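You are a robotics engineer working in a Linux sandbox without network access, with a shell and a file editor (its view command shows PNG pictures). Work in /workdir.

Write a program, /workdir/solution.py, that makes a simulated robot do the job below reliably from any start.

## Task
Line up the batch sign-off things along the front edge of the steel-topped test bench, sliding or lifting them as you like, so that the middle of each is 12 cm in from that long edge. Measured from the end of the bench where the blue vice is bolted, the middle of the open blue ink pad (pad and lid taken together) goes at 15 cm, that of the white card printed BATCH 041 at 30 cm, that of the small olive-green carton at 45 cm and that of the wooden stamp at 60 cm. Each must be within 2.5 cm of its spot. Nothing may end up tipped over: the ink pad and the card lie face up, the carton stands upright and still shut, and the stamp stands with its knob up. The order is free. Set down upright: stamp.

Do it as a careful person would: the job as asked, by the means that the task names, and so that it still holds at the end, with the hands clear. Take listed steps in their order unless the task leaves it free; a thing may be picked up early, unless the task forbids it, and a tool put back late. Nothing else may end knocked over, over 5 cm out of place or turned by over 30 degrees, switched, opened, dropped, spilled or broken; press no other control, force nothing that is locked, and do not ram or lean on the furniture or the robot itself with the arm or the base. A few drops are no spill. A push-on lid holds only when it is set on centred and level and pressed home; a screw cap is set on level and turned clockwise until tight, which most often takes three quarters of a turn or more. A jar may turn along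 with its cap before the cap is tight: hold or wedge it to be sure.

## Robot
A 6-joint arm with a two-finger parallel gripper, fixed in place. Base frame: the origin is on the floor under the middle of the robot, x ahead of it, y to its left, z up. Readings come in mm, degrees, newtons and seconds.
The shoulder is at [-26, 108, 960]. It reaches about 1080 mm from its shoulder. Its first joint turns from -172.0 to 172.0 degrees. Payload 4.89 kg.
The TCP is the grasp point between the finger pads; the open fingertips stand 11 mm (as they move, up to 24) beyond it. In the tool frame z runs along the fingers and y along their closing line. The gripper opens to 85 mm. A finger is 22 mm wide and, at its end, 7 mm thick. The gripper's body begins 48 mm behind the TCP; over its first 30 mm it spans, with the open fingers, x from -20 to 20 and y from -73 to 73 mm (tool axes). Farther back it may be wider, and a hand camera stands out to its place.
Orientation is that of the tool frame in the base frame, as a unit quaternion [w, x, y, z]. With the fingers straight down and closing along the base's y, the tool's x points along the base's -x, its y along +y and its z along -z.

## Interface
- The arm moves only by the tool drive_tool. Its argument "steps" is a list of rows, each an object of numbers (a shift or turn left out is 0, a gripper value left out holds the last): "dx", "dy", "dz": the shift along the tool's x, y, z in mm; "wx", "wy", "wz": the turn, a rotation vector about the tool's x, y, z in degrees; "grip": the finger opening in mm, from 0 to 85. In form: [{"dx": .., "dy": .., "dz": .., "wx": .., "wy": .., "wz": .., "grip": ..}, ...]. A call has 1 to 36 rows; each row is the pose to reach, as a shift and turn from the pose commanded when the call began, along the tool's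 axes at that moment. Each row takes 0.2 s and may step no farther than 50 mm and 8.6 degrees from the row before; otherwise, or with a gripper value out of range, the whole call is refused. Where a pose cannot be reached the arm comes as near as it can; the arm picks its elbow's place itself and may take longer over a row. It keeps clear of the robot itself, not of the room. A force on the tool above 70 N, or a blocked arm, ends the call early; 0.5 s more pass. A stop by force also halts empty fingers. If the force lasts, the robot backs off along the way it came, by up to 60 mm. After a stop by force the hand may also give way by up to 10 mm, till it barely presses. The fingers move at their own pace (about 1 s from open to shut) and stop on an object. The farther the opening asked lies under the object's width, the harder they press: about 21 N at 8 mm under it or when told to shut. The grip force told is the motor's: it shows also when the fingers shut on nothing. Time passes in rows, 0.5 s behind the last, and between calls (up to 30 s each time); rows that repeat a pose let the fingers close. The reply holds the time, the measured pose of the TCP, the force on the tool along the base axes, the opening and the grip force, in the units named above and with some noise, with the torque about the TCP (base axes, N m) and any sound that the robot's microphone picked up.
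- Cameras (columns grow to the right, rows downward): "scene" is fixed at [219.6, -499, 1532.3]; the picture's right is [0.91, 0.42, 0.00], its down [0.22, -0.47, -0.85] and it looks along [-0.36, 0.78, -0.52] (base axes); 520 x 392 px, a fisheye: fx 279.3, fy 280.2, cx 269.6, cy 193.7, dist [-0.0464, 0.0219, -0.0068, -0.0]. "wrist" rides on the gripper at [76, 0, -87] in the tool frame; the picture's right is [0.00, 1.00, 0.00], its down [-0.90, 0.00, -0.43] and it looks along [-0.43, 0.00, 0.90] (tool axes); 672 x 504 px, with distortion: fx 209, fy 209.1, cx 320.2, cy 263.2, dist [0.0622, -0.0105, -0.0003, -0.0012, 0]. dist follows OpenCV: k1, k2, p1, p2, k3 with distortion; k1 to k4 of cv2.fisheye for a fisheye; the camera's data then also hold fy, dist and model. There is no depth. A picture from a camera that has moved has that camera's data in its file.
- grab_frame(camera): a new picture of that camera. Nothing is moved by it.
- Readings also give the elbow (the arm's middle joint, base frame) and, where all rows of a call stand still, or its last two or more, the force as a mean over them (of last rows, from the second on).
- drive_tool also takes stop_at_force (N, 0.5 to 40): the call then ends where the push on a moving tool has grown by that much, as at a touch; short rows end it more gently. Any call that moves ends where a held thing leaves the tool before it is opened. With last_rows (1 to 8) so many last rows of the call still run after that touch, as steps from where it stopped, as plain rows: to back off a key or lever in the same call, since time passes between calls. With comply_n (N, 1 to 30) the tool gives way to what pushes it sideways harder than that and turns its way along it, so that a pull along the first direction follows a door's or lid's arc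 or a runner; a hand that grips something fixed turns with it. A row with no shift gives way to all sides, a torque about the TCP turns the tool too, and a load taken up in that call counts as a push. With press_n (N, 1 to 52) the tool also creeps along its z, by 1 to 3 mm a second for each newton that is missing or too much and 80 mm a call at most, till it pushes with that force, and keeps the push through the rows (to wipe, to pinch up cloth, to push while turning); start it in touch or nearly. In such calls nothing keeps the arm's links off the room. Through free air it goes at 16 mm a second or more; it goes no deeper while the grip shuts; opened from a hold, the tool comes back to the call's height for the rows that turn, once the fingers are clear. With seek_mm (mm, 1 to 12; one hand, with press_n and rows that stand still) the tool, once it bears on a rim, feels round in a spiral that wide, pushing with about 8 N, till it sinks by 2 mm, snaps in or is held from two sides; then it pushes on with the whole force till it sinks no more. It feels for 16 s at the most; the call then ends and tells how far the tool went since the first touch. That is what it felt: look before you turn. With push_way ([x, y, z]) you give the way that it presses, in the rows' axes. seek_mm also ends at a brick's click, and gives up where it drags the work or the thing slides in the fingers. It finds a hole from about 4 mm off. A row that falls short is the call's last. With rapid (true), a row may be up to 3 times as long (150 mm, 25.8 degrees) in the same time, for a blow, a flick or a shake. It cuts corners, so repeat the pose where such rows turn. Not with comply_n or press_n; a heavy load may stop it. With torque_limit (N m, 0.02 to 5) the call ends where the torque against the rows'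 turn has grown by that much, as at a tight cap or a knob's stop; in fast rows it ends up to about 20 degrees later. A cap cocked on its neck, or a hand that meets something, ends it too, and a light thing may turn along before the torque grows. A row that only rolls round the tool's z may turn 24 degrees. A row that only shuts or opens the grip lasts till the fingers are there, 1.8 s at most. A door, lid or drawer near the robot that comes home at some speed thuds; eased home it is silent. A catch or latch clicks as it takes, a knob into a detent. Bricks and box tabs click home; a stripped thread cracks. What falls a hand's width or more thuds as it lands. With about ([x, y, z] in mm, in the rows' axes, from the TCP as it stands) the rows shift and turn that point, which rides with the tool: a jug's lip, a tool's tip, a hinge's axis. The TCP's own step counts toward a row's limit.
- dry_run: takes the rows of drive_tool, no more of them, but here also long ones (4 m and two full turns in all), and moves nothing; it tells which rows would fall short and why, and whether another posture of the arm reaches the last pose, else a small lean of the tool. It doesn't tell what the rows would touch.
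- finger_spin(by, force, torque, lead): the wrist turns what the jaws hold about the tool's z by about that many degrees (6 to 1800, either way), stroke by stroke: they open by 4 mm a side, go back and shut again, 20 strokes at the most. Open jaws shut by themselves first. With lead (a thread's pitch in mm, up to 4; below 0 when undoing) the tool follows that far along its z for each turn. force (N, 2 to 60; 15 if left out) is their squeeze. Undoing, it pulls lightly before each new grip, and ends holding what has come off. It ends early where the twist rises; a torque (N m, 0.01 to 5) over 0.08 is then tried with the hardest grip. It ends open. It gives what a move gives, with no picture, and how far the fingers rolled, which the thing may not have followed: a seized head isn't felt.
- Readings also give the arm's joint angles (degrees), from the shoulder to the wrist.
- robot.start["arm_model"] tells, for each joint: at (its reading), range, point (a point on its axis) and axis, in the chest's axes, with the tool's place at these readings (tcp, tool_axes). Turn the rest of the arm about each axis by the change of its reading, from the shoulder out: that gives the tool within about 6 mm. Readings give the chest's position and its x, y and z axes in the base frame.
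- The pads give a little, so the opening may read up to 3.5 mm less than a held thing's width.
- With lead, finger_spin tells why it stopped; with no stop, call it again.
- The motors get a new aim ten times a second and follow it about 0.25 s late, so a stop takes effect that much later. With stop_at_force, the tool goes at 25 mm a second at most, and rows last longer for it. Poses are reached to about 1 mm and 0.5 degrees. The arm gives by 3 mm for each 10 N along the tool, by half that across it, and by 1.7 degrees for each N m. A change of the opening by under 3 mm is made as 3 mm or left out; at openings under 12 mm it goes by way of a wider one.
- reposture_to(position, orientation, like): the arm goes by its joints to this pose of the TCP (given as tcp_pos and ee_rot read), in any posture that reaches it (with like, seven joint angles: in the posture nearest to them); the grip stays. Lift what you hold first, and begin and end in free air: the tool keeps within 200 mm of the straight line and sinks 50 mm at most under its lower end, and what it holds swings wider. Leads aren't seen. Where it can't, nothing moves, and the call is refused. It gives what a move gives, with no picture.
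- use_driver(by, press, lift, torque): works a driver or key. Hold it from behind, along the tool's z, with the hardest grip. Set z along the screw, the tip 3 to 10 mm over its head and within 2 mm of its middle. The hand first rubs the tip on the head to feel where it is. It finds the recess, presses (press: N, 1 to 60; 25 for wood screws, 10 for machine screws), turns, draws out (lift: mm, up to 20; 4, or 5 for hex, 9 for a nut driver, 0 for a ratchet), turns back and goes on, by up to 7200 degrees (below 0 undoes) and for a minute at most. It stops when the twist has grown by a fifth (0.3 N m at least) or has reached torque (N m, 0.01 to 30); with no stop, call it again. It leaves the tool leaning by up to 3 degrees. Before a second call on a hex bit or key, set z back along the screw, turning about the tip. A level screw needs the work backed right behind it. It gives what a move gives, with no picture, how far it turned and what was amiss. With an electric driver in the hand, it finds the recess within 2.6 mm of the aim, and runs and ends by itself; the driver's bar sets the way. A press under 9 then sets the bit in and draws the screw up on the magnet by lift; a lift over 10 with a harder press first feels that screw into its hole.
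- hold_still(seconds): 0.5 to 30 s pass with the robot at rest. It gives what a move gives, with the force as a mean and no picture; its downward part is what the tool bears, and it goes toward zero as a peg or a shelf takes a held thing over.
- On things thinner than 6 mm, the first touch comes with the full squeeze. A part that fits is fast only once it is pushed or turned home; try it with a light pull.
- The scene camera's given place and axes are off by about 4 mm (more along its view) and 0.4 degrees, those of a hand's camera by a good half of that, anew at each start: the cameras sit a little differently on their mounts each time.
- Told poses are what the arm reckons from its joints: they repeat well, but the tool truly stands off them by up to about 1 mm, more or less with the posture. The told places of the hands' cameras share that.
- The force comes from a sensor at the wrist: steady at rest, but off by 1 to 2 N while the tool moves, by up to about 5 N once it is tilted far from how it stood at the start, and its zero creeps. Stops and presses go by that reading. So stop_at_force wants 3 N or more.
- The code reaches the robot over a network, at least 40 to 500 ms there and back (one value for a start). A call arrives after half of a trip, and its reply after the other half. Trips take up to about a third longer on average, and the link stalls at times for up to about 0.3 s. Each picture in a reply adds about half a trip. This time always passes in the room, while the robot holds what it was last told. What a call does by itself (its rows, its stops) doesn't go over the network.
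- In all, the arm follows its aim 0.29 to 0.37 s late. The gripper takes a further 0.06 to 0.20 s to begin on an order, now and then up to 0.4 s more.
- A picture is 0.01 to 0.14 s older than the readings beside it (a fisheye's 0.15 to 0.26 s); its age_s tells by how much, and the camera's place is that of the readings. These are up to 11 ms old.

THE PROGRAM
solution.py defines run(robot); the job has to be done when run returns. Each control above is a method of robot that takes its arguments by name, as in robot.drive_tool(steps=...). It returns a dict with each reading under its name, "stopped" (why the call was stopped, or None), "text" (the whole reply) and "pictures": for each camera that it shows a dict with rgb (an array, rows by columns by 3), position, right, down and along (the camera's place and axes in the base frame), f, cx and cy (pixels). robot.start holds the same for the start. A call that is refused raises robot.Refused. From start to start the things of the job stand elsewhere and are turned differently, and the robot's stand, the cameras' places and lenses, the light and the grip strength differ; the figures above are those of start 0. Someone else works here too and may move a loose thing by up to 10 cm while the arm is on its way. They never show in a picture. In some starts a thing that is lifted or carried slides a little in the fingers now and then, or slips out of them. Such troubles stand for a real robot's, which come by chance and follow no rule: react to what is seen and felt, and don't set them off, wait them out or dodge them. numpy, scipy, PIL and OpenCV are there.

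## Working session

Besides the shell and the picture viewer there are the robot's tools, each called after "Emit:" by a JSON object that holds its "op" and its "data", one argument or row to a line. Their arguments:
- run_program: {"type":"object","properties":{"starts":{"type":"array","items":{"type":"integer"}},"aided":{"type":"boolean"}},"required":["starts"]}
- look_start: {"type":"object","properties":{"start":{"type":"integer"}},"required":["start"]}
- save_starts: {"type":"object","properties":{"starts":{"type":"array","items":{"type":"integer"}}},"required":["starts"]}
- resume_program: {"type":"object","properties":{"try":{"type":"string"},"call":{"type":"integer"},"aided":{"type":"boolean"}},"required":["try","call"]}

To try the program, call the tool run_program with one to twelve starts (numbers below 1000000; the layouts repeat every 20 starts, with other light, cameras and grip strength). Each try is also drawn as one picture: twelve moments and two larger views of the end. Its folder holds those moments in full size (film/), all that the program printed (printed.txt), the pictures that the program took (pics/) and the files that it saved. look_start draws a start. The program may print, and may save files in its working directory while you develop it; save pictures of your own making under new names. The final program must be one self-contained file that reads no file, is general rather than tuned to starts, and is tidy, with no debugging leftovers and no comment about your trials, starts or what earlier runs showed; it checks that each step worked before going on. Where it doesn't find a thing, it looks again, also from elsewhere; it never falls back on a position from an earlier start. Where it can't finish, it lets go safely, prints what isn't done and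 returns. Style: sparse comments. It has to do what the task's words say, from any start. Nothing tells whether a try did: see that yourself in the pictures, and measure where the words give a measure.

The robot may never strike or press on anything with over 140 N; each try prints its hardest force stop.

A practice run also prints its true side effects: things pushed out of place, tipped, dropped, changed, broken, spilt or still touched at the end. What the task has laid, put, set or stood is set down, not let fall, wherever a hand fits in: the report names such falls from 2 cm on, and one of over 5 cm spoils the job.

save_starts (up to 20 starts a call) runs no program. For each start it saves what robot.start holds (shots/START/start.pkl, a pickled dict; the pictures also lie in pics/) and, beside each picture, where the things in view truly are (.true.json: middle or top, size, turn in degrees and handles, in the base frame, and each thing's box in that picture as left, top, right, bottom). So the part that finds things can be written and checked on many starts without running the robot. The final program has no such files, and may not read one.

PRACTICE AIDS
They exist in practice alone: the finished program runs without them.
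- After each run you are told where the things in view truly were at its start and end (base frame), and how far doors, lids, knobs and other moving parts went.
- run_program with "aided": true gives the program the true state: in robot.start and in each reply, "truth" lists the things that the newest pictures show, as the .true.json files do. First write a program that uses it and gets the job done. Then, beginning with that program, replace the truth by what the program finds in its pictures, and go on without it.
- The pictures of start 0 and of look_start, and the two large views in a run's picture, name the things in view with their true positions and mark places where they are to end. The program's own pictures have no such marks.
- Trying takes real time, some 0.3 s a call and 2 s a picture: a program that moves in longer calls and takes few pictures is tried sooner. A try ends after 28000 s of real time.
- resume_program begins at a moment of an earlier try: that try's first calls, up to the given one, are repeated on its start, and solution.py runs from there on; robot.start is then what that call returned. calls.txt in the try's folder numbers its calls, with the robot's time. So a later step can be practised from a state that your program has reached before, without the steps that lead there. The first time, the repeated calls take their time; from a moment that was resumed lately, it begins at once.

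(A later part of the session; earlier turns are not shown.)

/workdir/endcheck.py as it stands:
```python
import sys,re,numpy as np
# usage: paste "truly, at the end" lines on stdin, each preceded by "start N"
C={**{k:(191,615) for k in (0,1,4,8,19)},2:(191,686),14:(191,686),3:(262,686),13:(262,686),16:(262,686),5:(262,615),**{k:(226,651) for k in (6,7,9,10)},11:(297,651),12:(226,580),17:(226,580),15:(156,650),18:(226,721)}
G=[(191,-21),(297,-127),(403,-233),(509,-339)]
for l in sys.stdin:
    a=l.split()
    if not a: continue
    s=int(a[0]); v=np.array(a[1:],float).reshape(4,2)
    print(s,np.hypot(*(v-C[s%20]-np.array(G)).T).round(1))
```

View /tmp/m.png

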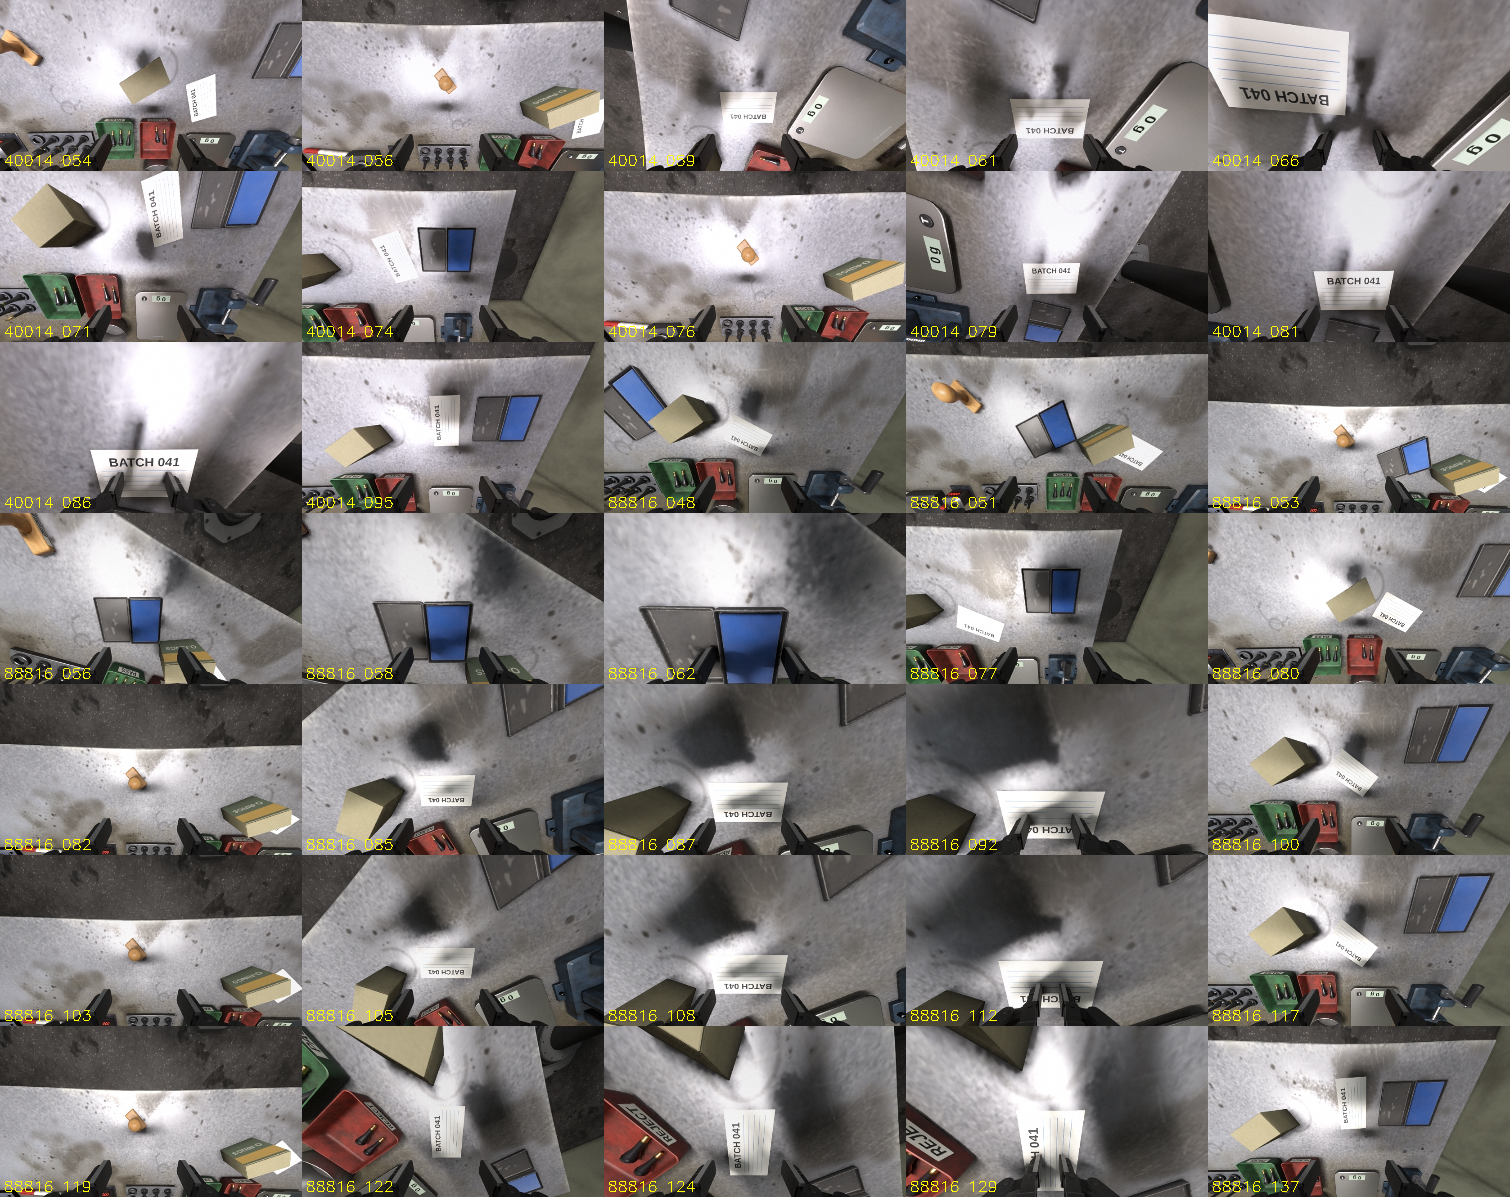

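```bash
cd /workdir; awk '{print $1,$2,substr($4,1,1)}' runs/023_start88816/calls.txt | sed -n 60,85p | tr '\n' ';'; cat > solution.py <<'E'
def run(robot):
    print(robot.start['text'][:900])
E
```

```text
60 152.6 d;61 153.0 g;62 157.4 d;63 157.8 g;64 163.1 d;65 163.6 g;66 168.2 d;67 168.6 g;68 170.4 d;69 172.2 d;70 175.4 d;71 175.8 g;72 178.6 d;73 180.9 d;74 183.6 d;75 186.1 d;76 188.8 d;77 190.3 d;78 190.7 g;79 196.1 d;80 196.5 g;81 202.0 d;82 202.4 g;83 206.9 d;84 207.3 g;85 209.6 d;
```

Emit:
{"op": "resume_program", "data": {
  "try": "023_start88816",
  "call": 73,
  "aided": true
}}

```text
start 88816: the program ran to its end; ended at 181 s after 0 calls; force stops 0; side effects: none; picture: runs/025_start88816/film.png
truly, at the start (base frame, mm): ink pad middle [827.0, 333.0, 828.0], turned -110.0 degrees; front of the test bench top [955.0, 177.0, 820.0], turned -135.0 degrees; batch card middle [623.0, 576.0, 821.0], turned -115.0 degrees; small carton middle [742.0, 446.0, 861.0], turned -105.0 degrees; rubber stamp middle [905.0, 143.0, 859.0], turned -95.0 degrees; small carton flap middle [743.0, 446.0, 904.0], turned to -0.0 degrees (shut 0.0, open 100.0)
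truly, at the end (base frame, mm): ink pad middle [453.0, 660.0, 828.0], turned -135.0 degrees; batch card middle [662.0, 573.0, 821.0], turned -80.0 degrees; small carton middle [742.0, 446.0, 861.0], turned -105.0 degrees; rubber stamp middle [905.0, 143.0, 859.0], turned -95.0 degrees; bench scale tare button middle [759.0, 703.0, 839.0], slid to -0.0 (shut 0.0, open 2.0); small carton flap middle [743.0, 446.0, 904.0], turned to -0.0 degrees (shut 0.0, open 100.0); rejected valve middle [835.0, 601.0, 831.0], turned -37.0 degrees; reject tray middle [845.0, 605.0, 840.0], turned -135.0 degrees; top bench drawer middle [628.0, 641.0, 615.0], slid to 0.0 (shut 0.0, open 380.0); bench scale middle [781.0, 803.0, 829.0], turned -45.0 degrees; pass tray middle [937.0, 513.0, 840.0], turned -135.0 degrees; vice crank middle [555.0, 824.0, 914.0], turned to 0.0 degrees (shut 0.0, open 2520.0); weighing bowl middle [940.0, 714.0, 848.0], turned -135.0 degrees; vice jaw middle [644.0, 913.0, 874.0], slid to 0.0 (shut 0.0, open 28.0); middle bench drawer middle [628.0, 641.0, 411.0], slid to 0.0 (shut 0.0, open 380.0)
truly, parts that move: small carton flap turns from 0 (shut) to 100 (open) degrees: -0 at the start, -0 to -0 on the way, -0 at the end; vice crank turns from 0 (shut) to 2520 (open) degrees: 0 at the start, 0 to 0 on the way, 0 at the end; vice jaw slides from 0 (shut) to 28 (open) mm: 0 at the start, 0 to 0 on the way, 0 at the end; gauge lifting knob slides from 0 (shut) to 40 (open) mm: -0 at the start, -0 to -0 on the way, -0 at the end; top bench drawer slides from 0 (shut) to 380 (open) mm: 0 at the start, 0 to 0 on the way, 0 at the end; top left parts drawer slides from 0 (shut) to 110 (open) mm: 0 at the start, 0 to 0 on the way, 0 at the end; middle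 left parts drawer slides from 0 (shut) to 110 (open) mm: 0 at the start, 0 to 0 on the way, 0 at the end; bench scale tare button slides from 0 (shut) to 2 (open) mm: -0 at the start, -0 to -0 on the way, -0 at the end
t: 180.9
tcp_pos: [666.5, 573.4, 840.8]
ee_rot: [0.005, -0.096, 0.995, 0.0]
wrist_force: [-0.6, -0.2, 0.5]
torque: [0.05, -0.08, 0.0]
grip_width: 58.8
gripper_force: 0.1
joint angles: [34.2, 55.2, 0.0, 52.7, 108.5, 90.2, 23.2]
elbow: [344.9, 201.9, 1202.9]
joints allow a turn about the tool's z of: [150.0, -190.0]
chest position: [-0.1, 0.0, 960.1]
chest axes: [[1.0, 0.0001, 0.0001], [-0.0001, 1.0, 0.0], [-0.0001, 0.0, 1.0]]
stopped in row 8: the held thing left the tool; the commanded pose is now the measured one
```

```bash
cd /workdir; for s in 7731 12052 777779 5310; do python3 - $s <<'E'
import sys,glob
d='runs/023_start'+sys.argv[1]
pics=[f.split('/')[-1][:3] for f in sorted(glob.glob(d+'/pics/*_wrist.png'))][1:]
L=[l.split() for l in open(d+'/calls.txt') if l.split()[0].isdigit()]
o=[];run=[];t0=0
for l in L:
    if l[3]=='grab_frame':
        if len(run)>=5: o.append(' '.join(run)+' -> pic '+pics[0])
        pics.pop(0); run=[]
    else: run.append('%s(%.1f)'%(l[0],float(l[1])-t0))
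    t0=float(l[1])
print(sys.argv[1]); print('\n'.join(o[1:]))
E
done
```

```text
7731
31(2.6) 32(6.3) 33(6.1) 34(2.2) 35(2.7) 36(1.8) 37(1.5) -> pic 051
47(1.6) 48(1.7) 49(2.7) 50(2.4) 51(2.1) 52(3.4) 53(2.4) 54(1.4) 55(2.1) 56(4.0) 57(1.5) -> pic 077
68(1.9) 69(1.8) 70(1.7) 71(1.3) 72(2.1) 73(2.6) 74(1.4) 75(2.5) 76(2.3) -> pic 100
87(1.9) 88(1.7) 89(1.8) 90(1.4) 91(2.3) 92(4.7) 93(4.4) 94(2.3) 95(1.3) 96(2.6) 97(2.1) -> pic 124
111(2.6) 112(6.1) 113(5.8) 114(2.3) 115(2.7) 116(4.0) 117(1.5) -> pic 148
127(1.6) 128(1.7) 129(2.8) 130(2.1) 131(2.1) 132(3.5) 133(2.2) 134(1.4) 135(2.1) 136(4.0) 137(1.5) -> pic 170
147(1.8) 148(1.7) 149(3.0) 150(2.3) 151(2.1) 152(3.8) 153(1.5) 154(2.0) 155(3.9) 156(1.5) -> pic 191
166(1.6) 167(1.6) 168(3.0) 169(2.3) 170(2.1) 171(3.5) 172(2.2) 173(1.6) 174(2.3) 175(4.1) 176(1.4) -> pic 213
12052
28(2.6) 29(7.8) 30(2.3) 31(2.6) 32(2.3) 33(1.4) -> pic 046
53(1.9) 54(1.8) 55(1.7) 56(1.3) 57(2.0) 58(5.3) 59(5.0) 60(1.5) 61(2.4) 62(2.1) -> pic 082
76(1.8) 77(1.8) 78(1.7) 79(1.3) 80(2.0) 81(1.9) 82(1.6) 83(1.5) 84(2.6) 85(2.1) -> pic 110
99(2.6) 100(8.1) 101(2.2) 102(2.7) 103(4.0) 104(1.8) -> pic 132
114(1.6) 115(1.6) 116(2.8) 117(2.3) 118(2.1) 119(2.9) 120(2.1) 121(1.4) 122(2.1) 123(4.1) 124(1.2) -> pic 155
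132(1.6) 133(1.6) 134(3.0) 135(2.3) 136(2.1) 137(5.2) 138(2.2) 139(1.6) 140(2.3) 141(4.1) 142(1.6) -> pic 175
777779
30(1.7) 31(1.7) 32(1.7) 33(1.4) 34(1.9) 35(1.9) 36(1.8) 37(2.4) 38(2.6) -> pic 052
56(1.8) 57(1.6) 58(1.7) 59(1.4) 60(2.0) 61(6.6) 62(6.3) 63(1.7) 64(1.4) 65(2.5) 66(2.0) -> pic 087
85(2.5) 86(5.4) 87(2.1) 88(2.6) 89(4.0) 90(1.3) -> pic 117
100(1.4) 101(1.6) 102(2.7) 103(2.3) 104(2.0) 105(2.8) 106(2.1) 107(1.4) 108(1.9) 109(4.0) 110(1.4) -> pic 140
118(1.6) 119(1.6) 120(2.9) 121(2.2) 122(2.0) 123(4.8) 124(2.1) 125(1.6) 126(2.2) 127(4.0) 128(1.4) -> pic 160
5310
28(2.0) 29(1.8) 30(1.8) 31(1.4) 32(2.2) 33(6.8) 34(6.5) 35(1.7) 36(1.6) 37(2.6) 38(2.2) -> pic 053
52(2.7) 53(6.2) 54(2.4) 55(2.7) 56(4.2) 57(1.6) -> pic 078
67(1.6) 68(1.8) 69(2.9) 70(2.4) 71(2.2) 72(3.0) 73(2.4) 74(1.5) 75(2.2) 76(4.1) 77(1.6) -> pic 102
85(2.0) 86(1.8) 87(3.1) 88(2.4) 89(2.2) 90(4.6) 91(2.3) 92(1.6) 93(2.3) 94(4.2) 95(1.8) -> pic 124
107(2.8) 108(1.8) 109(2.3) 110(2.8) 111(4.1) 112(1.6) -> pic 143
```

```bash
cd /workdir; cat > solution.py <<'E'
def run(robot):
    s = robot.start
    print(s['stopped'], s['tcp_pos'], s['grip_width'], s['gripper_force'])
E
```

```text
(no output)
```

Emit:
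{"op": "resume_program", "data": {
  "try": "023_start7731",
  "call": 73
}}

```text
start 7731: the program ran to its end; ended at 166 s after 0 calls; force stops 0; side effects: none; picture: runs/026_start7731/film.png
truly, at the start (base frame, mm): ink pad middle [855.0, 235.0, 828.0], turned -110.0 degrees; front of the test bench top [990.0, 141.0, 820.0], turned -135.0 degrees; batch card middle [630.0, 455.0, 821.0], turned -115.0 degrees; small carton middle [719.0, 350.0, 861.0], turned -105.0 degrees; rubber stamp middle [906.0, 78.0, 859.0], turned -95.0 degrees
truly, at the end (base frame, mm): ink pad middle [804.0, 288.0, 828.0], turned -113.0 degrees; batch card middle [727.0, 552.0, 821.0], turned -40.0 degrees; small carton middle [826.0, 442.0, 861.0], turned -136.0 degrees; small carton flap middle [826.0, 442.0, 904.0], turned to 0.4 degrees (shut 0.0, open 100.0); pass tray middle [972.0, 477.0, 840.0], turned -135.0 degrees; reject tray middle [880.0, 569.0, 840.0], turned -135.0 degrees; rejected valve middle [870.0, 566.0, 831.0], turned -37.0 degrees; passed valve middle [969.0, 483.0, 831.0], turned -47.0 degrees; passed valve middle [992.0, 467.0, 831.0], turned -46.0 degrees; rejected valve middle [858.0, 592.0, 831.0], turned -40.0 degrees; capped sample valve middle [1058.0, 396.0, 862.0], turned -135.0 degrees; capped sample valve middle [1092.0, 362.0, 862.0], turned -135.0 degrees; sample valve middle [1089.0, 427.0, 862.0], turned -135.0 degrees; top bench drawer middle [663.0, 605.0, 615.0], slid to 0.0 (shut 0.0, open 380.0); capped sample valve middle [1126.0, 328.0, 862.0], turned -135.0 degrees; sample valve middle [1123.0, 393.0, 862.0], turned -135.0 degrees
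truly, parts that move: small carton flap turns from 0 (shut) to 100 (open) degrees: -0 at the start, -0 to 0.5 on the way, 0.4 at the end; vice crank turns from 0 (shut) to 2520 (open) degrees: 0 at the start, 0 to 0 on the way, 0 at the end; vice jaw slides from 0 (shut) to 28 (open) mm: 0 at the start, 0 to 0 on the way, 0 at the end; top bench drawer slides from 0 (shut) to 380 (open) mm: 0 at the start, 0 to 0 on the way, 0 at the end
stopped in row 10: the held thing left the tool; the commanded pose is now the measured one [743.9, 332.3, 852.3] 63.3 0.1
```

Emit:
{"op": "resume_program", "data": {
  "try": "023_start7731",
  "call": 152
}}

```text
start 7731: the program ran to its end; ended at 344 s after 0 calls; force stops 0; side effects: stamp is still touched; picture: runs/027_start7731/film.png
truly, at the start (base frame, mm): ink pad middle [855.0, 235.0, 828.0], turned -110.0 degrees; front of the test bench top [990.0, 141.0, 820.0], turned -135.0 degrees; batch card middle [630.0, 455.0, 821.0], turned -115.0 degrees; small carton middle [719.0, 350.0, 861.0], turned -105.0 degrees; rubber stamp middle [906.0, 78.0, 859.0], turned -95.0 degrees
truly, at the end (base frame, mm): ink pad middle [489.0, 624.0, 828.0], turned -135.0 degrees; batch card middle [594.0, 522.0, 821.0], turned -134.0 degrees; small carton middle [700.0, 417.0, 861.0], turned -135.0 degrees; rubber stamp middle [806.0, 307.0, 871.0], turned -47.0 degrees; small carton flap middle [701.0, 417.0, 904.0], turned to -0.0 degrees (shut 0.0, open 100.0); pass tray middle [972.0, 477.0, 840.0], turned -135.0 degrees; passed valve middle [969.0, 483.0, 831.0], turned -47.0 degrees; passed valve middle [951.0, 504.0, 831.0], turned -53.0 degrees; passed valve middle [992.0, 467.0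, 831.0], turned -46.0 degrees; capped sample valve middle [1058.0, 396.0, 862.0], turned -135.0 degrees; reject tray middle [880.0, 569.0, 840.0], turned -135.0 degrees; rejected valve middle [870.0, 566.0, 831.0], turned -37.0 degrees; capped sample valve middle [1092.0, 362.0, 862.0], turned -135.0 degrees; rejected valve middle [858.0, 592.0, 831.0], turned -40.0 degrees; sample valve middle [1089.0, 427.0, 862.0], turned -135.0 degrees; capped sample valve middle [1126.0, 328.0, 862.0], turned -135.0 degrees
truly, parts that move: small carton flap turns from 0 (shut) to 100 (open) degrees: 0.4 at the start, -0 to 0.4 on the way, -0 at the end; top bench drawer slides from 0 (shut) to 380 (open) mm: 0 at the start, 0 to 0 on the way, 0 at the end; vice crank turns from 0 (shut) to 2520 (open) degrees: 0 at the start, 0 to 0 on the way, 0 at the end; vice jaw slides from 0 (shut) to 28 (open) mm: 0 at the start, 0 to 0 on the way, 0 at the end
None [805.8, 306.4, 894.7] 31.1 26.0
```

Emit:
{"op": "resume_program", "data": {
  "try": "023_start12052",
  "call": 59
}}

```text
start 12052: the program ran to its end; ended at 140 s after 0 calls; force stops 0; side effects: ink pad is still touched; picture: runs/028_start12052/film.png
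truly, at the start (base frame, mm): ink pad middle [792.0, 227.0, 828.0], turned -110.0 degrees; front of the test bench top [919.0, 71.0, 820.0], turned -135.0 degrees; batch card middle [582.0, 387.0, 821.0], turned -115.0 degrees; small carton middle [707.0, 340.0, 861.0], turned -105.0 degrees; rubber stamp middle [884.0, 16.0, 859.0], turned -95.0 degrees; small carton flap middle [707.0, 340.0, 904.0], turned to -0.0 degrees (shut 0.0, open 100.0)
truly, at the end (base frame, mm): ink pad middle [426.0, 541.0, 828.0], turned -138.0 degrees; front of the test bench top [919.0, 71.0, 820.0], turned -135.0 degrees; batch card middle [644.0, 465.0, 821.0], turned -71.0 degrees; small carton middle [707.0, 340.0, 861.0], turned -105.0 degrees; rubber stamp middle [884.0, 16.0, 859.0], turned -95.0 degrees; vice crank middle [520.0, 718.0, 914.0], turned to 0.0 degrees (shut 0.0, open 2520.0); vice jaw middle [608.0, 807.0, 874.0], slid to 0.0 (shut 0.0, open 28.0); bench scale tare button middle [724.0, 597.0, 839.0], slid to -0.0 (shut 0.0, open 2.0); bench scale middle [746.0, 697.0, 829.0], turned -45.0 degrees; small carton flap middle [707.0, 340.0, 904.0], turned to -0.0 degrees (shut 0.0, open 100.0); rejected valve middle [799.0, 495.0, 831.0], turned -37.0 degrees; reject tray middle [810.0, 499.0, 840.0], turned -135.0 degrees
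truly, parts that move: small carton flap turns from 0 (shut) to 100 (open) degrees: -0 at the start, -0 to -0 on the way, -0 at the end; vice crank turns from 0 (shut) to 2520 (open) degrees: 0 at the start, 0 to 0 on the way, 0 at the end; bench scale tare button slides from 0 (shut) to 2 (open) mm: -0 at the start, -0 to -0 on the way, -0 at the end; vice jaw slides from 0 (shut) to 28 (open) mm: 0 at the start, 0 to 0 on the way, 0 at the end; top bench drawer slides from 0 (shut) to 380 (open) mm: 0 at the start, 0 to 0 on the way, 0 at the end; gauge lifting knob slides from 0 (shut) to 40 (open) mm: -0 at the start, -0 to -0 on the way, -0 at the end
stopped in row 22: the held thing left the tool; the commanded pose is now the measured one [389.8, 575.7, 852.0] 63.2 0.2
```

Emit:
{"op": "resume_program", "data": {
  "try": "023_start777779",
  "call": 35
}}

```text
start 777779: the program ran to its end; ended at 76 s after 0 calls; force stops 0; side effects: ink pad is still touched; picture: runs/029_start777779/film.png
truly, at the start (base frame, mm): ink pad middle [795.0, 265.0, 828.0], turned -110.0 degrees; front of the test bench top [884.0, 106.0, 820.0], turned -135.0 degrees; batch card middle [554.0, 521.0, 821.0], turned -115.0 degrees; small carton middle [672.0, 375.0, 861.0], turned -105.0 degrees; rubber stamp middle [834.0, 93.0, 859.0], turned -95.0 degrees
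truly, at the end (base frame, mm): ink pad middle [771.0, 253.0, 828.0], turned -103.0 degrees; batch card middle [554.0, 521.0, 821.0], turned -115.0 degrees; small carton middle [672.0, 375.0, 861.0], turned -105.0 degrees; rubber stamp middle [834.0, 93.0, 859.0], turned -95.0 degrees; small carton flap middle [672.0, 375.0, 904.0], turned to -0.0 degrees (shut 0.0, open 100.0); pass tray middle [866.0, 442.0, 840.0], turned -135.0 degrees; passed valve middle [863.0, 448.0, 831.0], turned -47.0 degrees; passed valve middle [885.0, 432.0, 831.0], turned -46.0 degrees; capped sample valve middle [952.0, 361.0, 862.0], turned -135.0 degrees; capped sample valve middle [986.0, 327.0, 862.0], turned -135.0 degrees; reject tray middle [774.0, 534.0, 840.0], turned -135.0 degrees; sample valve middle [1017.0, 358.0, 862.0], turned -135.0 degrees; weighing bowl middle [870.0, 644.0, 848.0], turned -135.0 degrees; top bench drawer middle [557.0, 570.0, 615.0], slid to 0.0 (shut 0.0, open 380.0)
truly, parts that move: small carton flap turns from 0 (shut) to 100 (open) degrees: -0 at the start, -0 to -0 on the way, -0 at the end; vice crank turns from 0 (shut) to 2520 (open) degrees: 0 at the start, 0 to 0 on the way, 0 at the end; vice jaw slides from 0 (shut) to 28 (open) mm: 0 at the start, 0 to 0 on the way, 0 at the end; gauge lifting knob slides from 0 (shut) to 40 (open) mm: -0 at the start, -0 to -0 on the way, -0 at the end; top bench drawer slides from 0 (shut) to 380 (open) mm: 0 at the start, 0 to 0 on the way, 0 at the end; top left parts drawer slides from 0 (shut) to 110 (open) mm: 0 at the start, 0 to 0 on the way, 0 at the end; middle left parts drawer slides from 0 (shut) to 110 (open) mm: 0 at the start, 0 to 0 on the way, 0 at the end
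stopped in row 7: the held thing left the tool; the commanded pose is now the measured one [713.1, 249.1, 851.6] 63.2 0.2
```

```bash
cd /workdir; cp solution_v3.py solution.py; cmp solution.py runs/023_start5310/solution.py && echo restored
```

```text
restored
```

```bash
cd /workdir; python3 - <<'E'
import cv2,numpy as np
o=[]
for d,n in ((7731,191),(7731,213),(12052,175),(250018,125)):
    im=cv2.imread(f'runs/023_start{d}/pics/{n:03d}_wrist.png')[:330]; cv2.putText(im,f'{d} {n}',(3,320),0,.6,(0,255,255)); o.append(im)
cv2.imwrite('/tmp/m.png',np.vstack([np.hstack(o[:2]),np.hstack(o[2:])]))
E
cmp solution.py solution_v3.py && cmp solution.py runs/023_start777779/solution.py && python3 -c "import solution; print('ok', solution.run)"
```

```text
ok <function run at 0x7fb6939dcea0>
```

View /tmp/m.png

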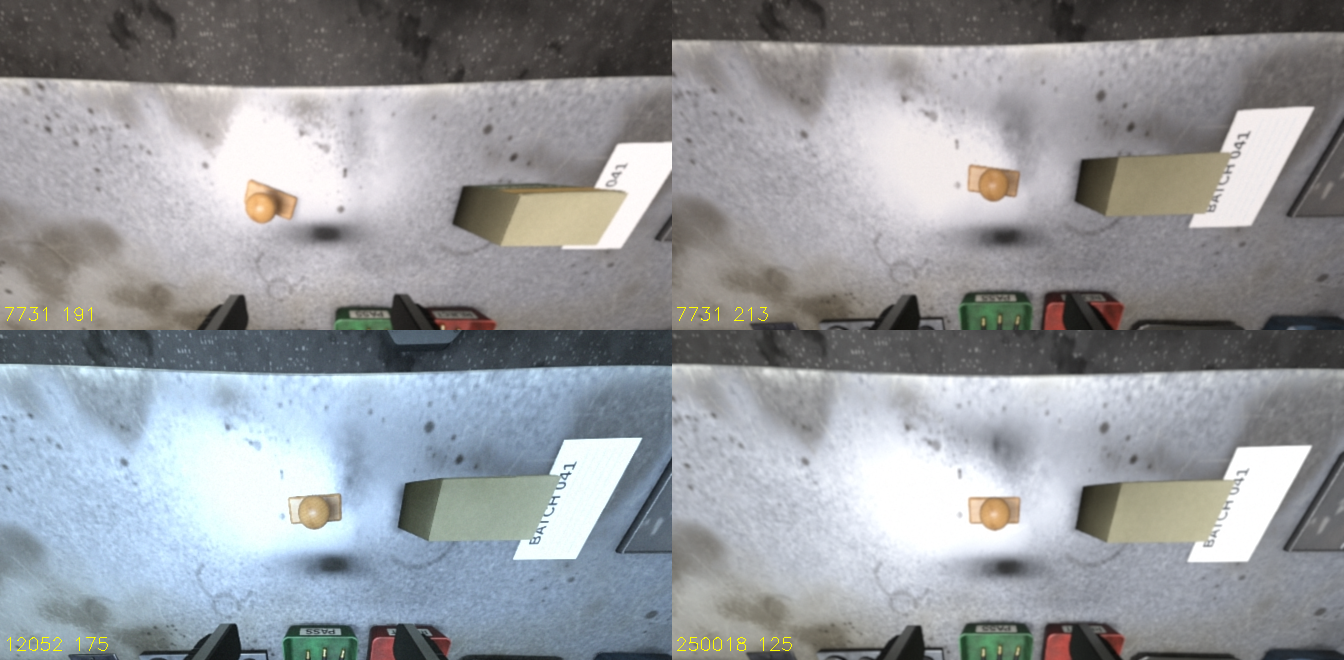

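Emit:
{"op": "run_program", "data": {
  "starts": [432101,654326]
}}

```text
start 432101: the program ran to its end; ended at 241 s after 117 calls; force stops 0; side effects: none; picture: runs/030_start432101/film.png
truly, at the start (base frame, mm): ink pad middle [756.0, 262.0, 828.0], turned -110.0 degrees; front of the test bench top [884.0, 106.0, 820.0], turned -135.0 degrees; batch card middle [588.0, 470.0, 821.0], turned -115.0 degrees; small carton middle [672.0, 375.0, 861.0], turned -105.0 degrees; rubber stamp middle [817.0, 84.0, 859.0], turned -95.0 degrees; small carton flap middle [672.0, 375.0, 904.0], turned to -0.0 degrees (shut 0.0, open 100.0)
truly, at the end (base frame, mm): ink pad middle [383.0, 587.0, 828.0], turned -135.0 degrees; front of the test bench top [884.0, 106.0, 820.0], turned -135.0 degrees; batch card middle [490.0, 487.0, 821.0], turned -134.0 degrees; small carton middle [593.0, 378.0, 861.0], turned -135.0 degrees; rubber stamp middle [698.0, 272.0, 859.0], turned -47.0 degrees; vice crank middle [484.0, 753.0, 914.0], turned to 0.0 degrees (shut 0.0, open 2520.0); vice jaw middle [573.0, 842.0, 874.0], slid to 0.0 (shut 0.0, open 28.0); small carton flap middle [593.0, 378.0, 904.0], turned to 0.3 degrees (shut 0.0, open 100.0); bench scale middle [711.0, 732.0, 829.0], turned -45.0 degrees; rejected valve middle [764.0, 530.0, 831.0], turned -37.0 degrees; reject tray middle [774.0, 534.0, 840.0], turned -135.0 degrees; top bench drawer middle [557.0, 570.0, 615.0], slid to 0.0 (shut 0.0, open 380.0)
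truly, parts that move: small carton flap turns from 0 (shut) to 100 (open) degrees: -0 at the start, -0 to 0.3 on the way, 0.3 at the end; vice crank turns from 0 (shut) to 2520 (open) degrees: 0 at the start, 0 to 0 on the way, 0 at the end; bench scale tare button slides from 0 (shut) to 2 (open) mm: -0 at the start, -0 to -0 on the way, -0 at the end; vice jaw slides from 0 (shut) to 28 (open) mm: 0 at the start, 0 to 0 on the way, 0 at the end; tally button slides from 0 (shut) to 4 (open) mm: -0 at the start, -0 to -0 on the way, -0 at the end; tally zero button slides from 0 (shut) to 4 (open) mm: -0 at the start, -0 to -0 on the way, -0 at the end; top bench drawer slides from 0 (shut) to 380 (open) mm: 0 at the start, 0 to 0 on the way, 0 at the end
The ink pad is in place, 3 mm from its spot.
The batch card is in place, 4 mm from its spot.
The carton is in place, 1 mm from its spot.
The stamp is in place, 3 mm from its spot.

start 654326: the program ran to its end; ended at 391 s after 169 calls; force stops 0; side effects: none; picture: runs/030_start654326/film.png
truly, at the start (base frame, mm): ink pad middle [745.0, 231.0, 828.0], turned -110.0 degrees; front of the test bench top [919.0, 142.0, 820.0], turned -135.0 degrees; batch card middle [587.0, 481.0, 821.0], turned -115.0 degrees; small carton middle [635.0, 345.0, 861.0], turned -105.0 degrees; rubber stamp middle [855.0, 50.0, 859.0], turned -95.0 degrees
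truly, at the end (base frame, mm): ink pad middle [419.0, 621.0, 828.0], turned -135.0 degrees; front of the test bench top [919.0, 142.0, 820.0], turned -135.0 degrees; batch card middle [523.0, 514.0, 821.0], turned -135.0 degrees; small carton middle [629.0, 408.0, 861.0], turned -135.0 degrees; rubber stamp middle [735.0, 304.0, 859.0], turned -41.0 degrees; vice crank middle [520.0, 789.0, 914.0], turned to 0.0 degrees (shut 0.0, open 2520.0); vice jaw middle [608.0, 877.0, 874.0], slid to 0.0 (shut 0.0, open 28.0); bench scale tare button middle [724.0, 668.0, 839.0], slid to -0.0 (shut 0.0, open 2.0); small carton flap middle [630.0, 409.0, 904.0], turned to 0.5 degrees (shut 0.0, open 100.0); bench scale middle [746.0, 767.0, 829.0], turned -45.0 degrees; rejected valve middle [787.0, 592.0, 831.0], turned -40.0 degrees; rejected valve middle [799.0, 566.0, 831.0], turned -37.0 degrees; reject tray middle [810.0, 569.0, 840.0], turned -135.0 degrees; top bench drawer middle [592.0, 605.0, 615.0], slid to 0.0 (shut 0.0, open 380.0)
truly, parts that move: small carton flap turns from 0 (shut) to 100 (open) degrees: -0 at the start, -0 to 0.5 on the way, 0.5 at the end; bench scale tare button slides from 0 (shut) to 2 (open) mm: -0 at the start, -0 to -0 on the way, -0 at the end; vice jaw slides from 0 (shut) to 28 (open) mm: 0 at the start, 0 to 0 on the way, 0 at the end; vice crank turns from 0 (shut) to 2520 (open) degrees: 0 at the start, 0 to 0 on the way, 0 at the end; tally button slides from 0 (shut) to 4 (open) mm: -0 at the start, -0 to -0 on the way, -0 at the end; top bench drawer slides from 0 (shut) to 380 (open) mm: 0 at the start, 0 to 0 on the way, 0 at the end; gauge lifting knob slides from 0 (shut) to 40 (open) mm: -0 at the start, -0 to -0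 on the way, -0 at the end; tally zero button slides from 0 (shut) to 4 (open) mm: -0 at the start, -0 to -0 on the way, -0 at the end
The ink pad is in place, 3 mm from its spot.
The batch card is in place, 6 mm from its spot.
The carton is in place, 4 mm from its spot.
The stamp is in place, 3 mm from its spot.
```

```bash
cd /workdir; python3 endcheck.py <<'E'
432101 383 587 490 487 593 378 698 272
654326 419 621 523 514 629 408 735 304
E
OMP_NUM_THREADS=1 python3 story.py 'runs/030_*'; for s in 432101 654326; do python3 - $s <<'E'
import sys,glob
d='runs/030_start'+sys.argv[1]
pics=[f.split('/')[-1][:3] for f in sorted(glob.glob(d+'/pics/*_wrist.png'))][1:]
L=[l.split() for l in open(d+'/calls.txt') if l.split()[0].isdigit()]
o=[];run=[];t0=0
for l in L:
    if l[3]=='grab_frame':
        if len(run)>=5: o.append(' '.join(run)+' -> pic '+pics[0])
        pics.pop(0); run=[]
    else: run.append('%s(%.1f)'%(l[0],float(l[1])-t0))
    t0=float(l[1])
print(sys.argv[1]); print('\n'.join(o[1:]))
E
done; cmp solution.py solution_v3.py && echo same
```

```text
432101 [7.1 2.2 4.1 4.5]
654326 [ 9.2 10.  10.   8. ]
432101 [005 ink  652,149][005 batc 386,177][005 cart 512,170][013 stam 820,66]vV[047 batc 376,216]vV[076 ink  157,116]vvV[100 batc 304,120]v[123 cart 454,116]v[144 stam 603,114]  END stamp [604. 115.]
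654326 [005 ink  666,69][005 batc 374,132][005 cart 507,70][010 batc 370,131][013 stam 869,16][027 cart 498,70][030 batc 676,83][033 batc 374,137]vV[052 batc 466,175][057 batc 676,83][059 batc 466,177]v[066 batc 532,219]vV[086 batc 676,83][088 batc 535,221]vV[111 batc 820,189]vV[135 ink  155,113]vvV[162 batc 305,111]v[184 cart 455,111]v[204 stam 604,111]  END stamp [604. 112.]
432101
29(2.4) 30(6.3) 31(2.1) 32(2.5) 33(2.1) 34(1.3) -> pic 047
47(1.6) 48(1.5) 49(1.6) 50(1.3) 51(1.9) 52(5.3) 53(5.3) 54(2.1) 55(1.3) 56(2.5) 57(1.9) -> pic 076
71(2.4) 72(7.7) 73(2.1) 74(2.5) 75(3.9) 76(1.3) -> pic 100
86(1.4) 87(1.5) 88(2.6) 89(1.3) 90(1.9) 91(2.7) 92(2.0) 93(1.3) 94(1.9) 95(3.9) 96(1.3) -> pic 123
104(1.6) 105(1.5) 106(2.8) 107(2.1) 108(1.9) 109(5.1) 110(2.1) 111(1.3) 112(2.1) 113(3.9) 114(1.5) -> pic 144
654326
31(2.5) 32(6.8) 33(3.9) 34(2.2) 35(2.4) 36(2.0) 37(1.4) -> pic 052
74(3.2) 75(7.2) 76(7.0) 77(7.2) 78(2.2) 79(1.9) 80(1.4) 81(1.7) 82(3.4) 83(3.4) 84(1.8) -> pic 111
95(1.7) 96(1.7) 97(1.6) 98(1.1) 99(2.0) 100(6.4) 101(6.2) 102(1.8) 103(1.1) 104(2.7) 105(2.0) -> pic 135
119(3.1) 120(6.8) 121(6.8) 122(6.8) 123(6.8) 124(6.6) 125(2.2) 126(2.6) 127(4.0) 128(1.4) -> pic 162
138(1.2) 139(1.6) 140(2.7) 141(2.1) 142(2.6) 143(3.4) 144(1.5) 145(1.4) 146(2.0) 147(4.0) 148(1.4) -> pic 184
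156(1.4) 157(1.6) 158(2.9) 159(2.3) 160(1.9) 161(5.8) 162(2.2) 163(1.3) 164(2.2) 165(4.0) 166(1.6) -> pic 204
same
```

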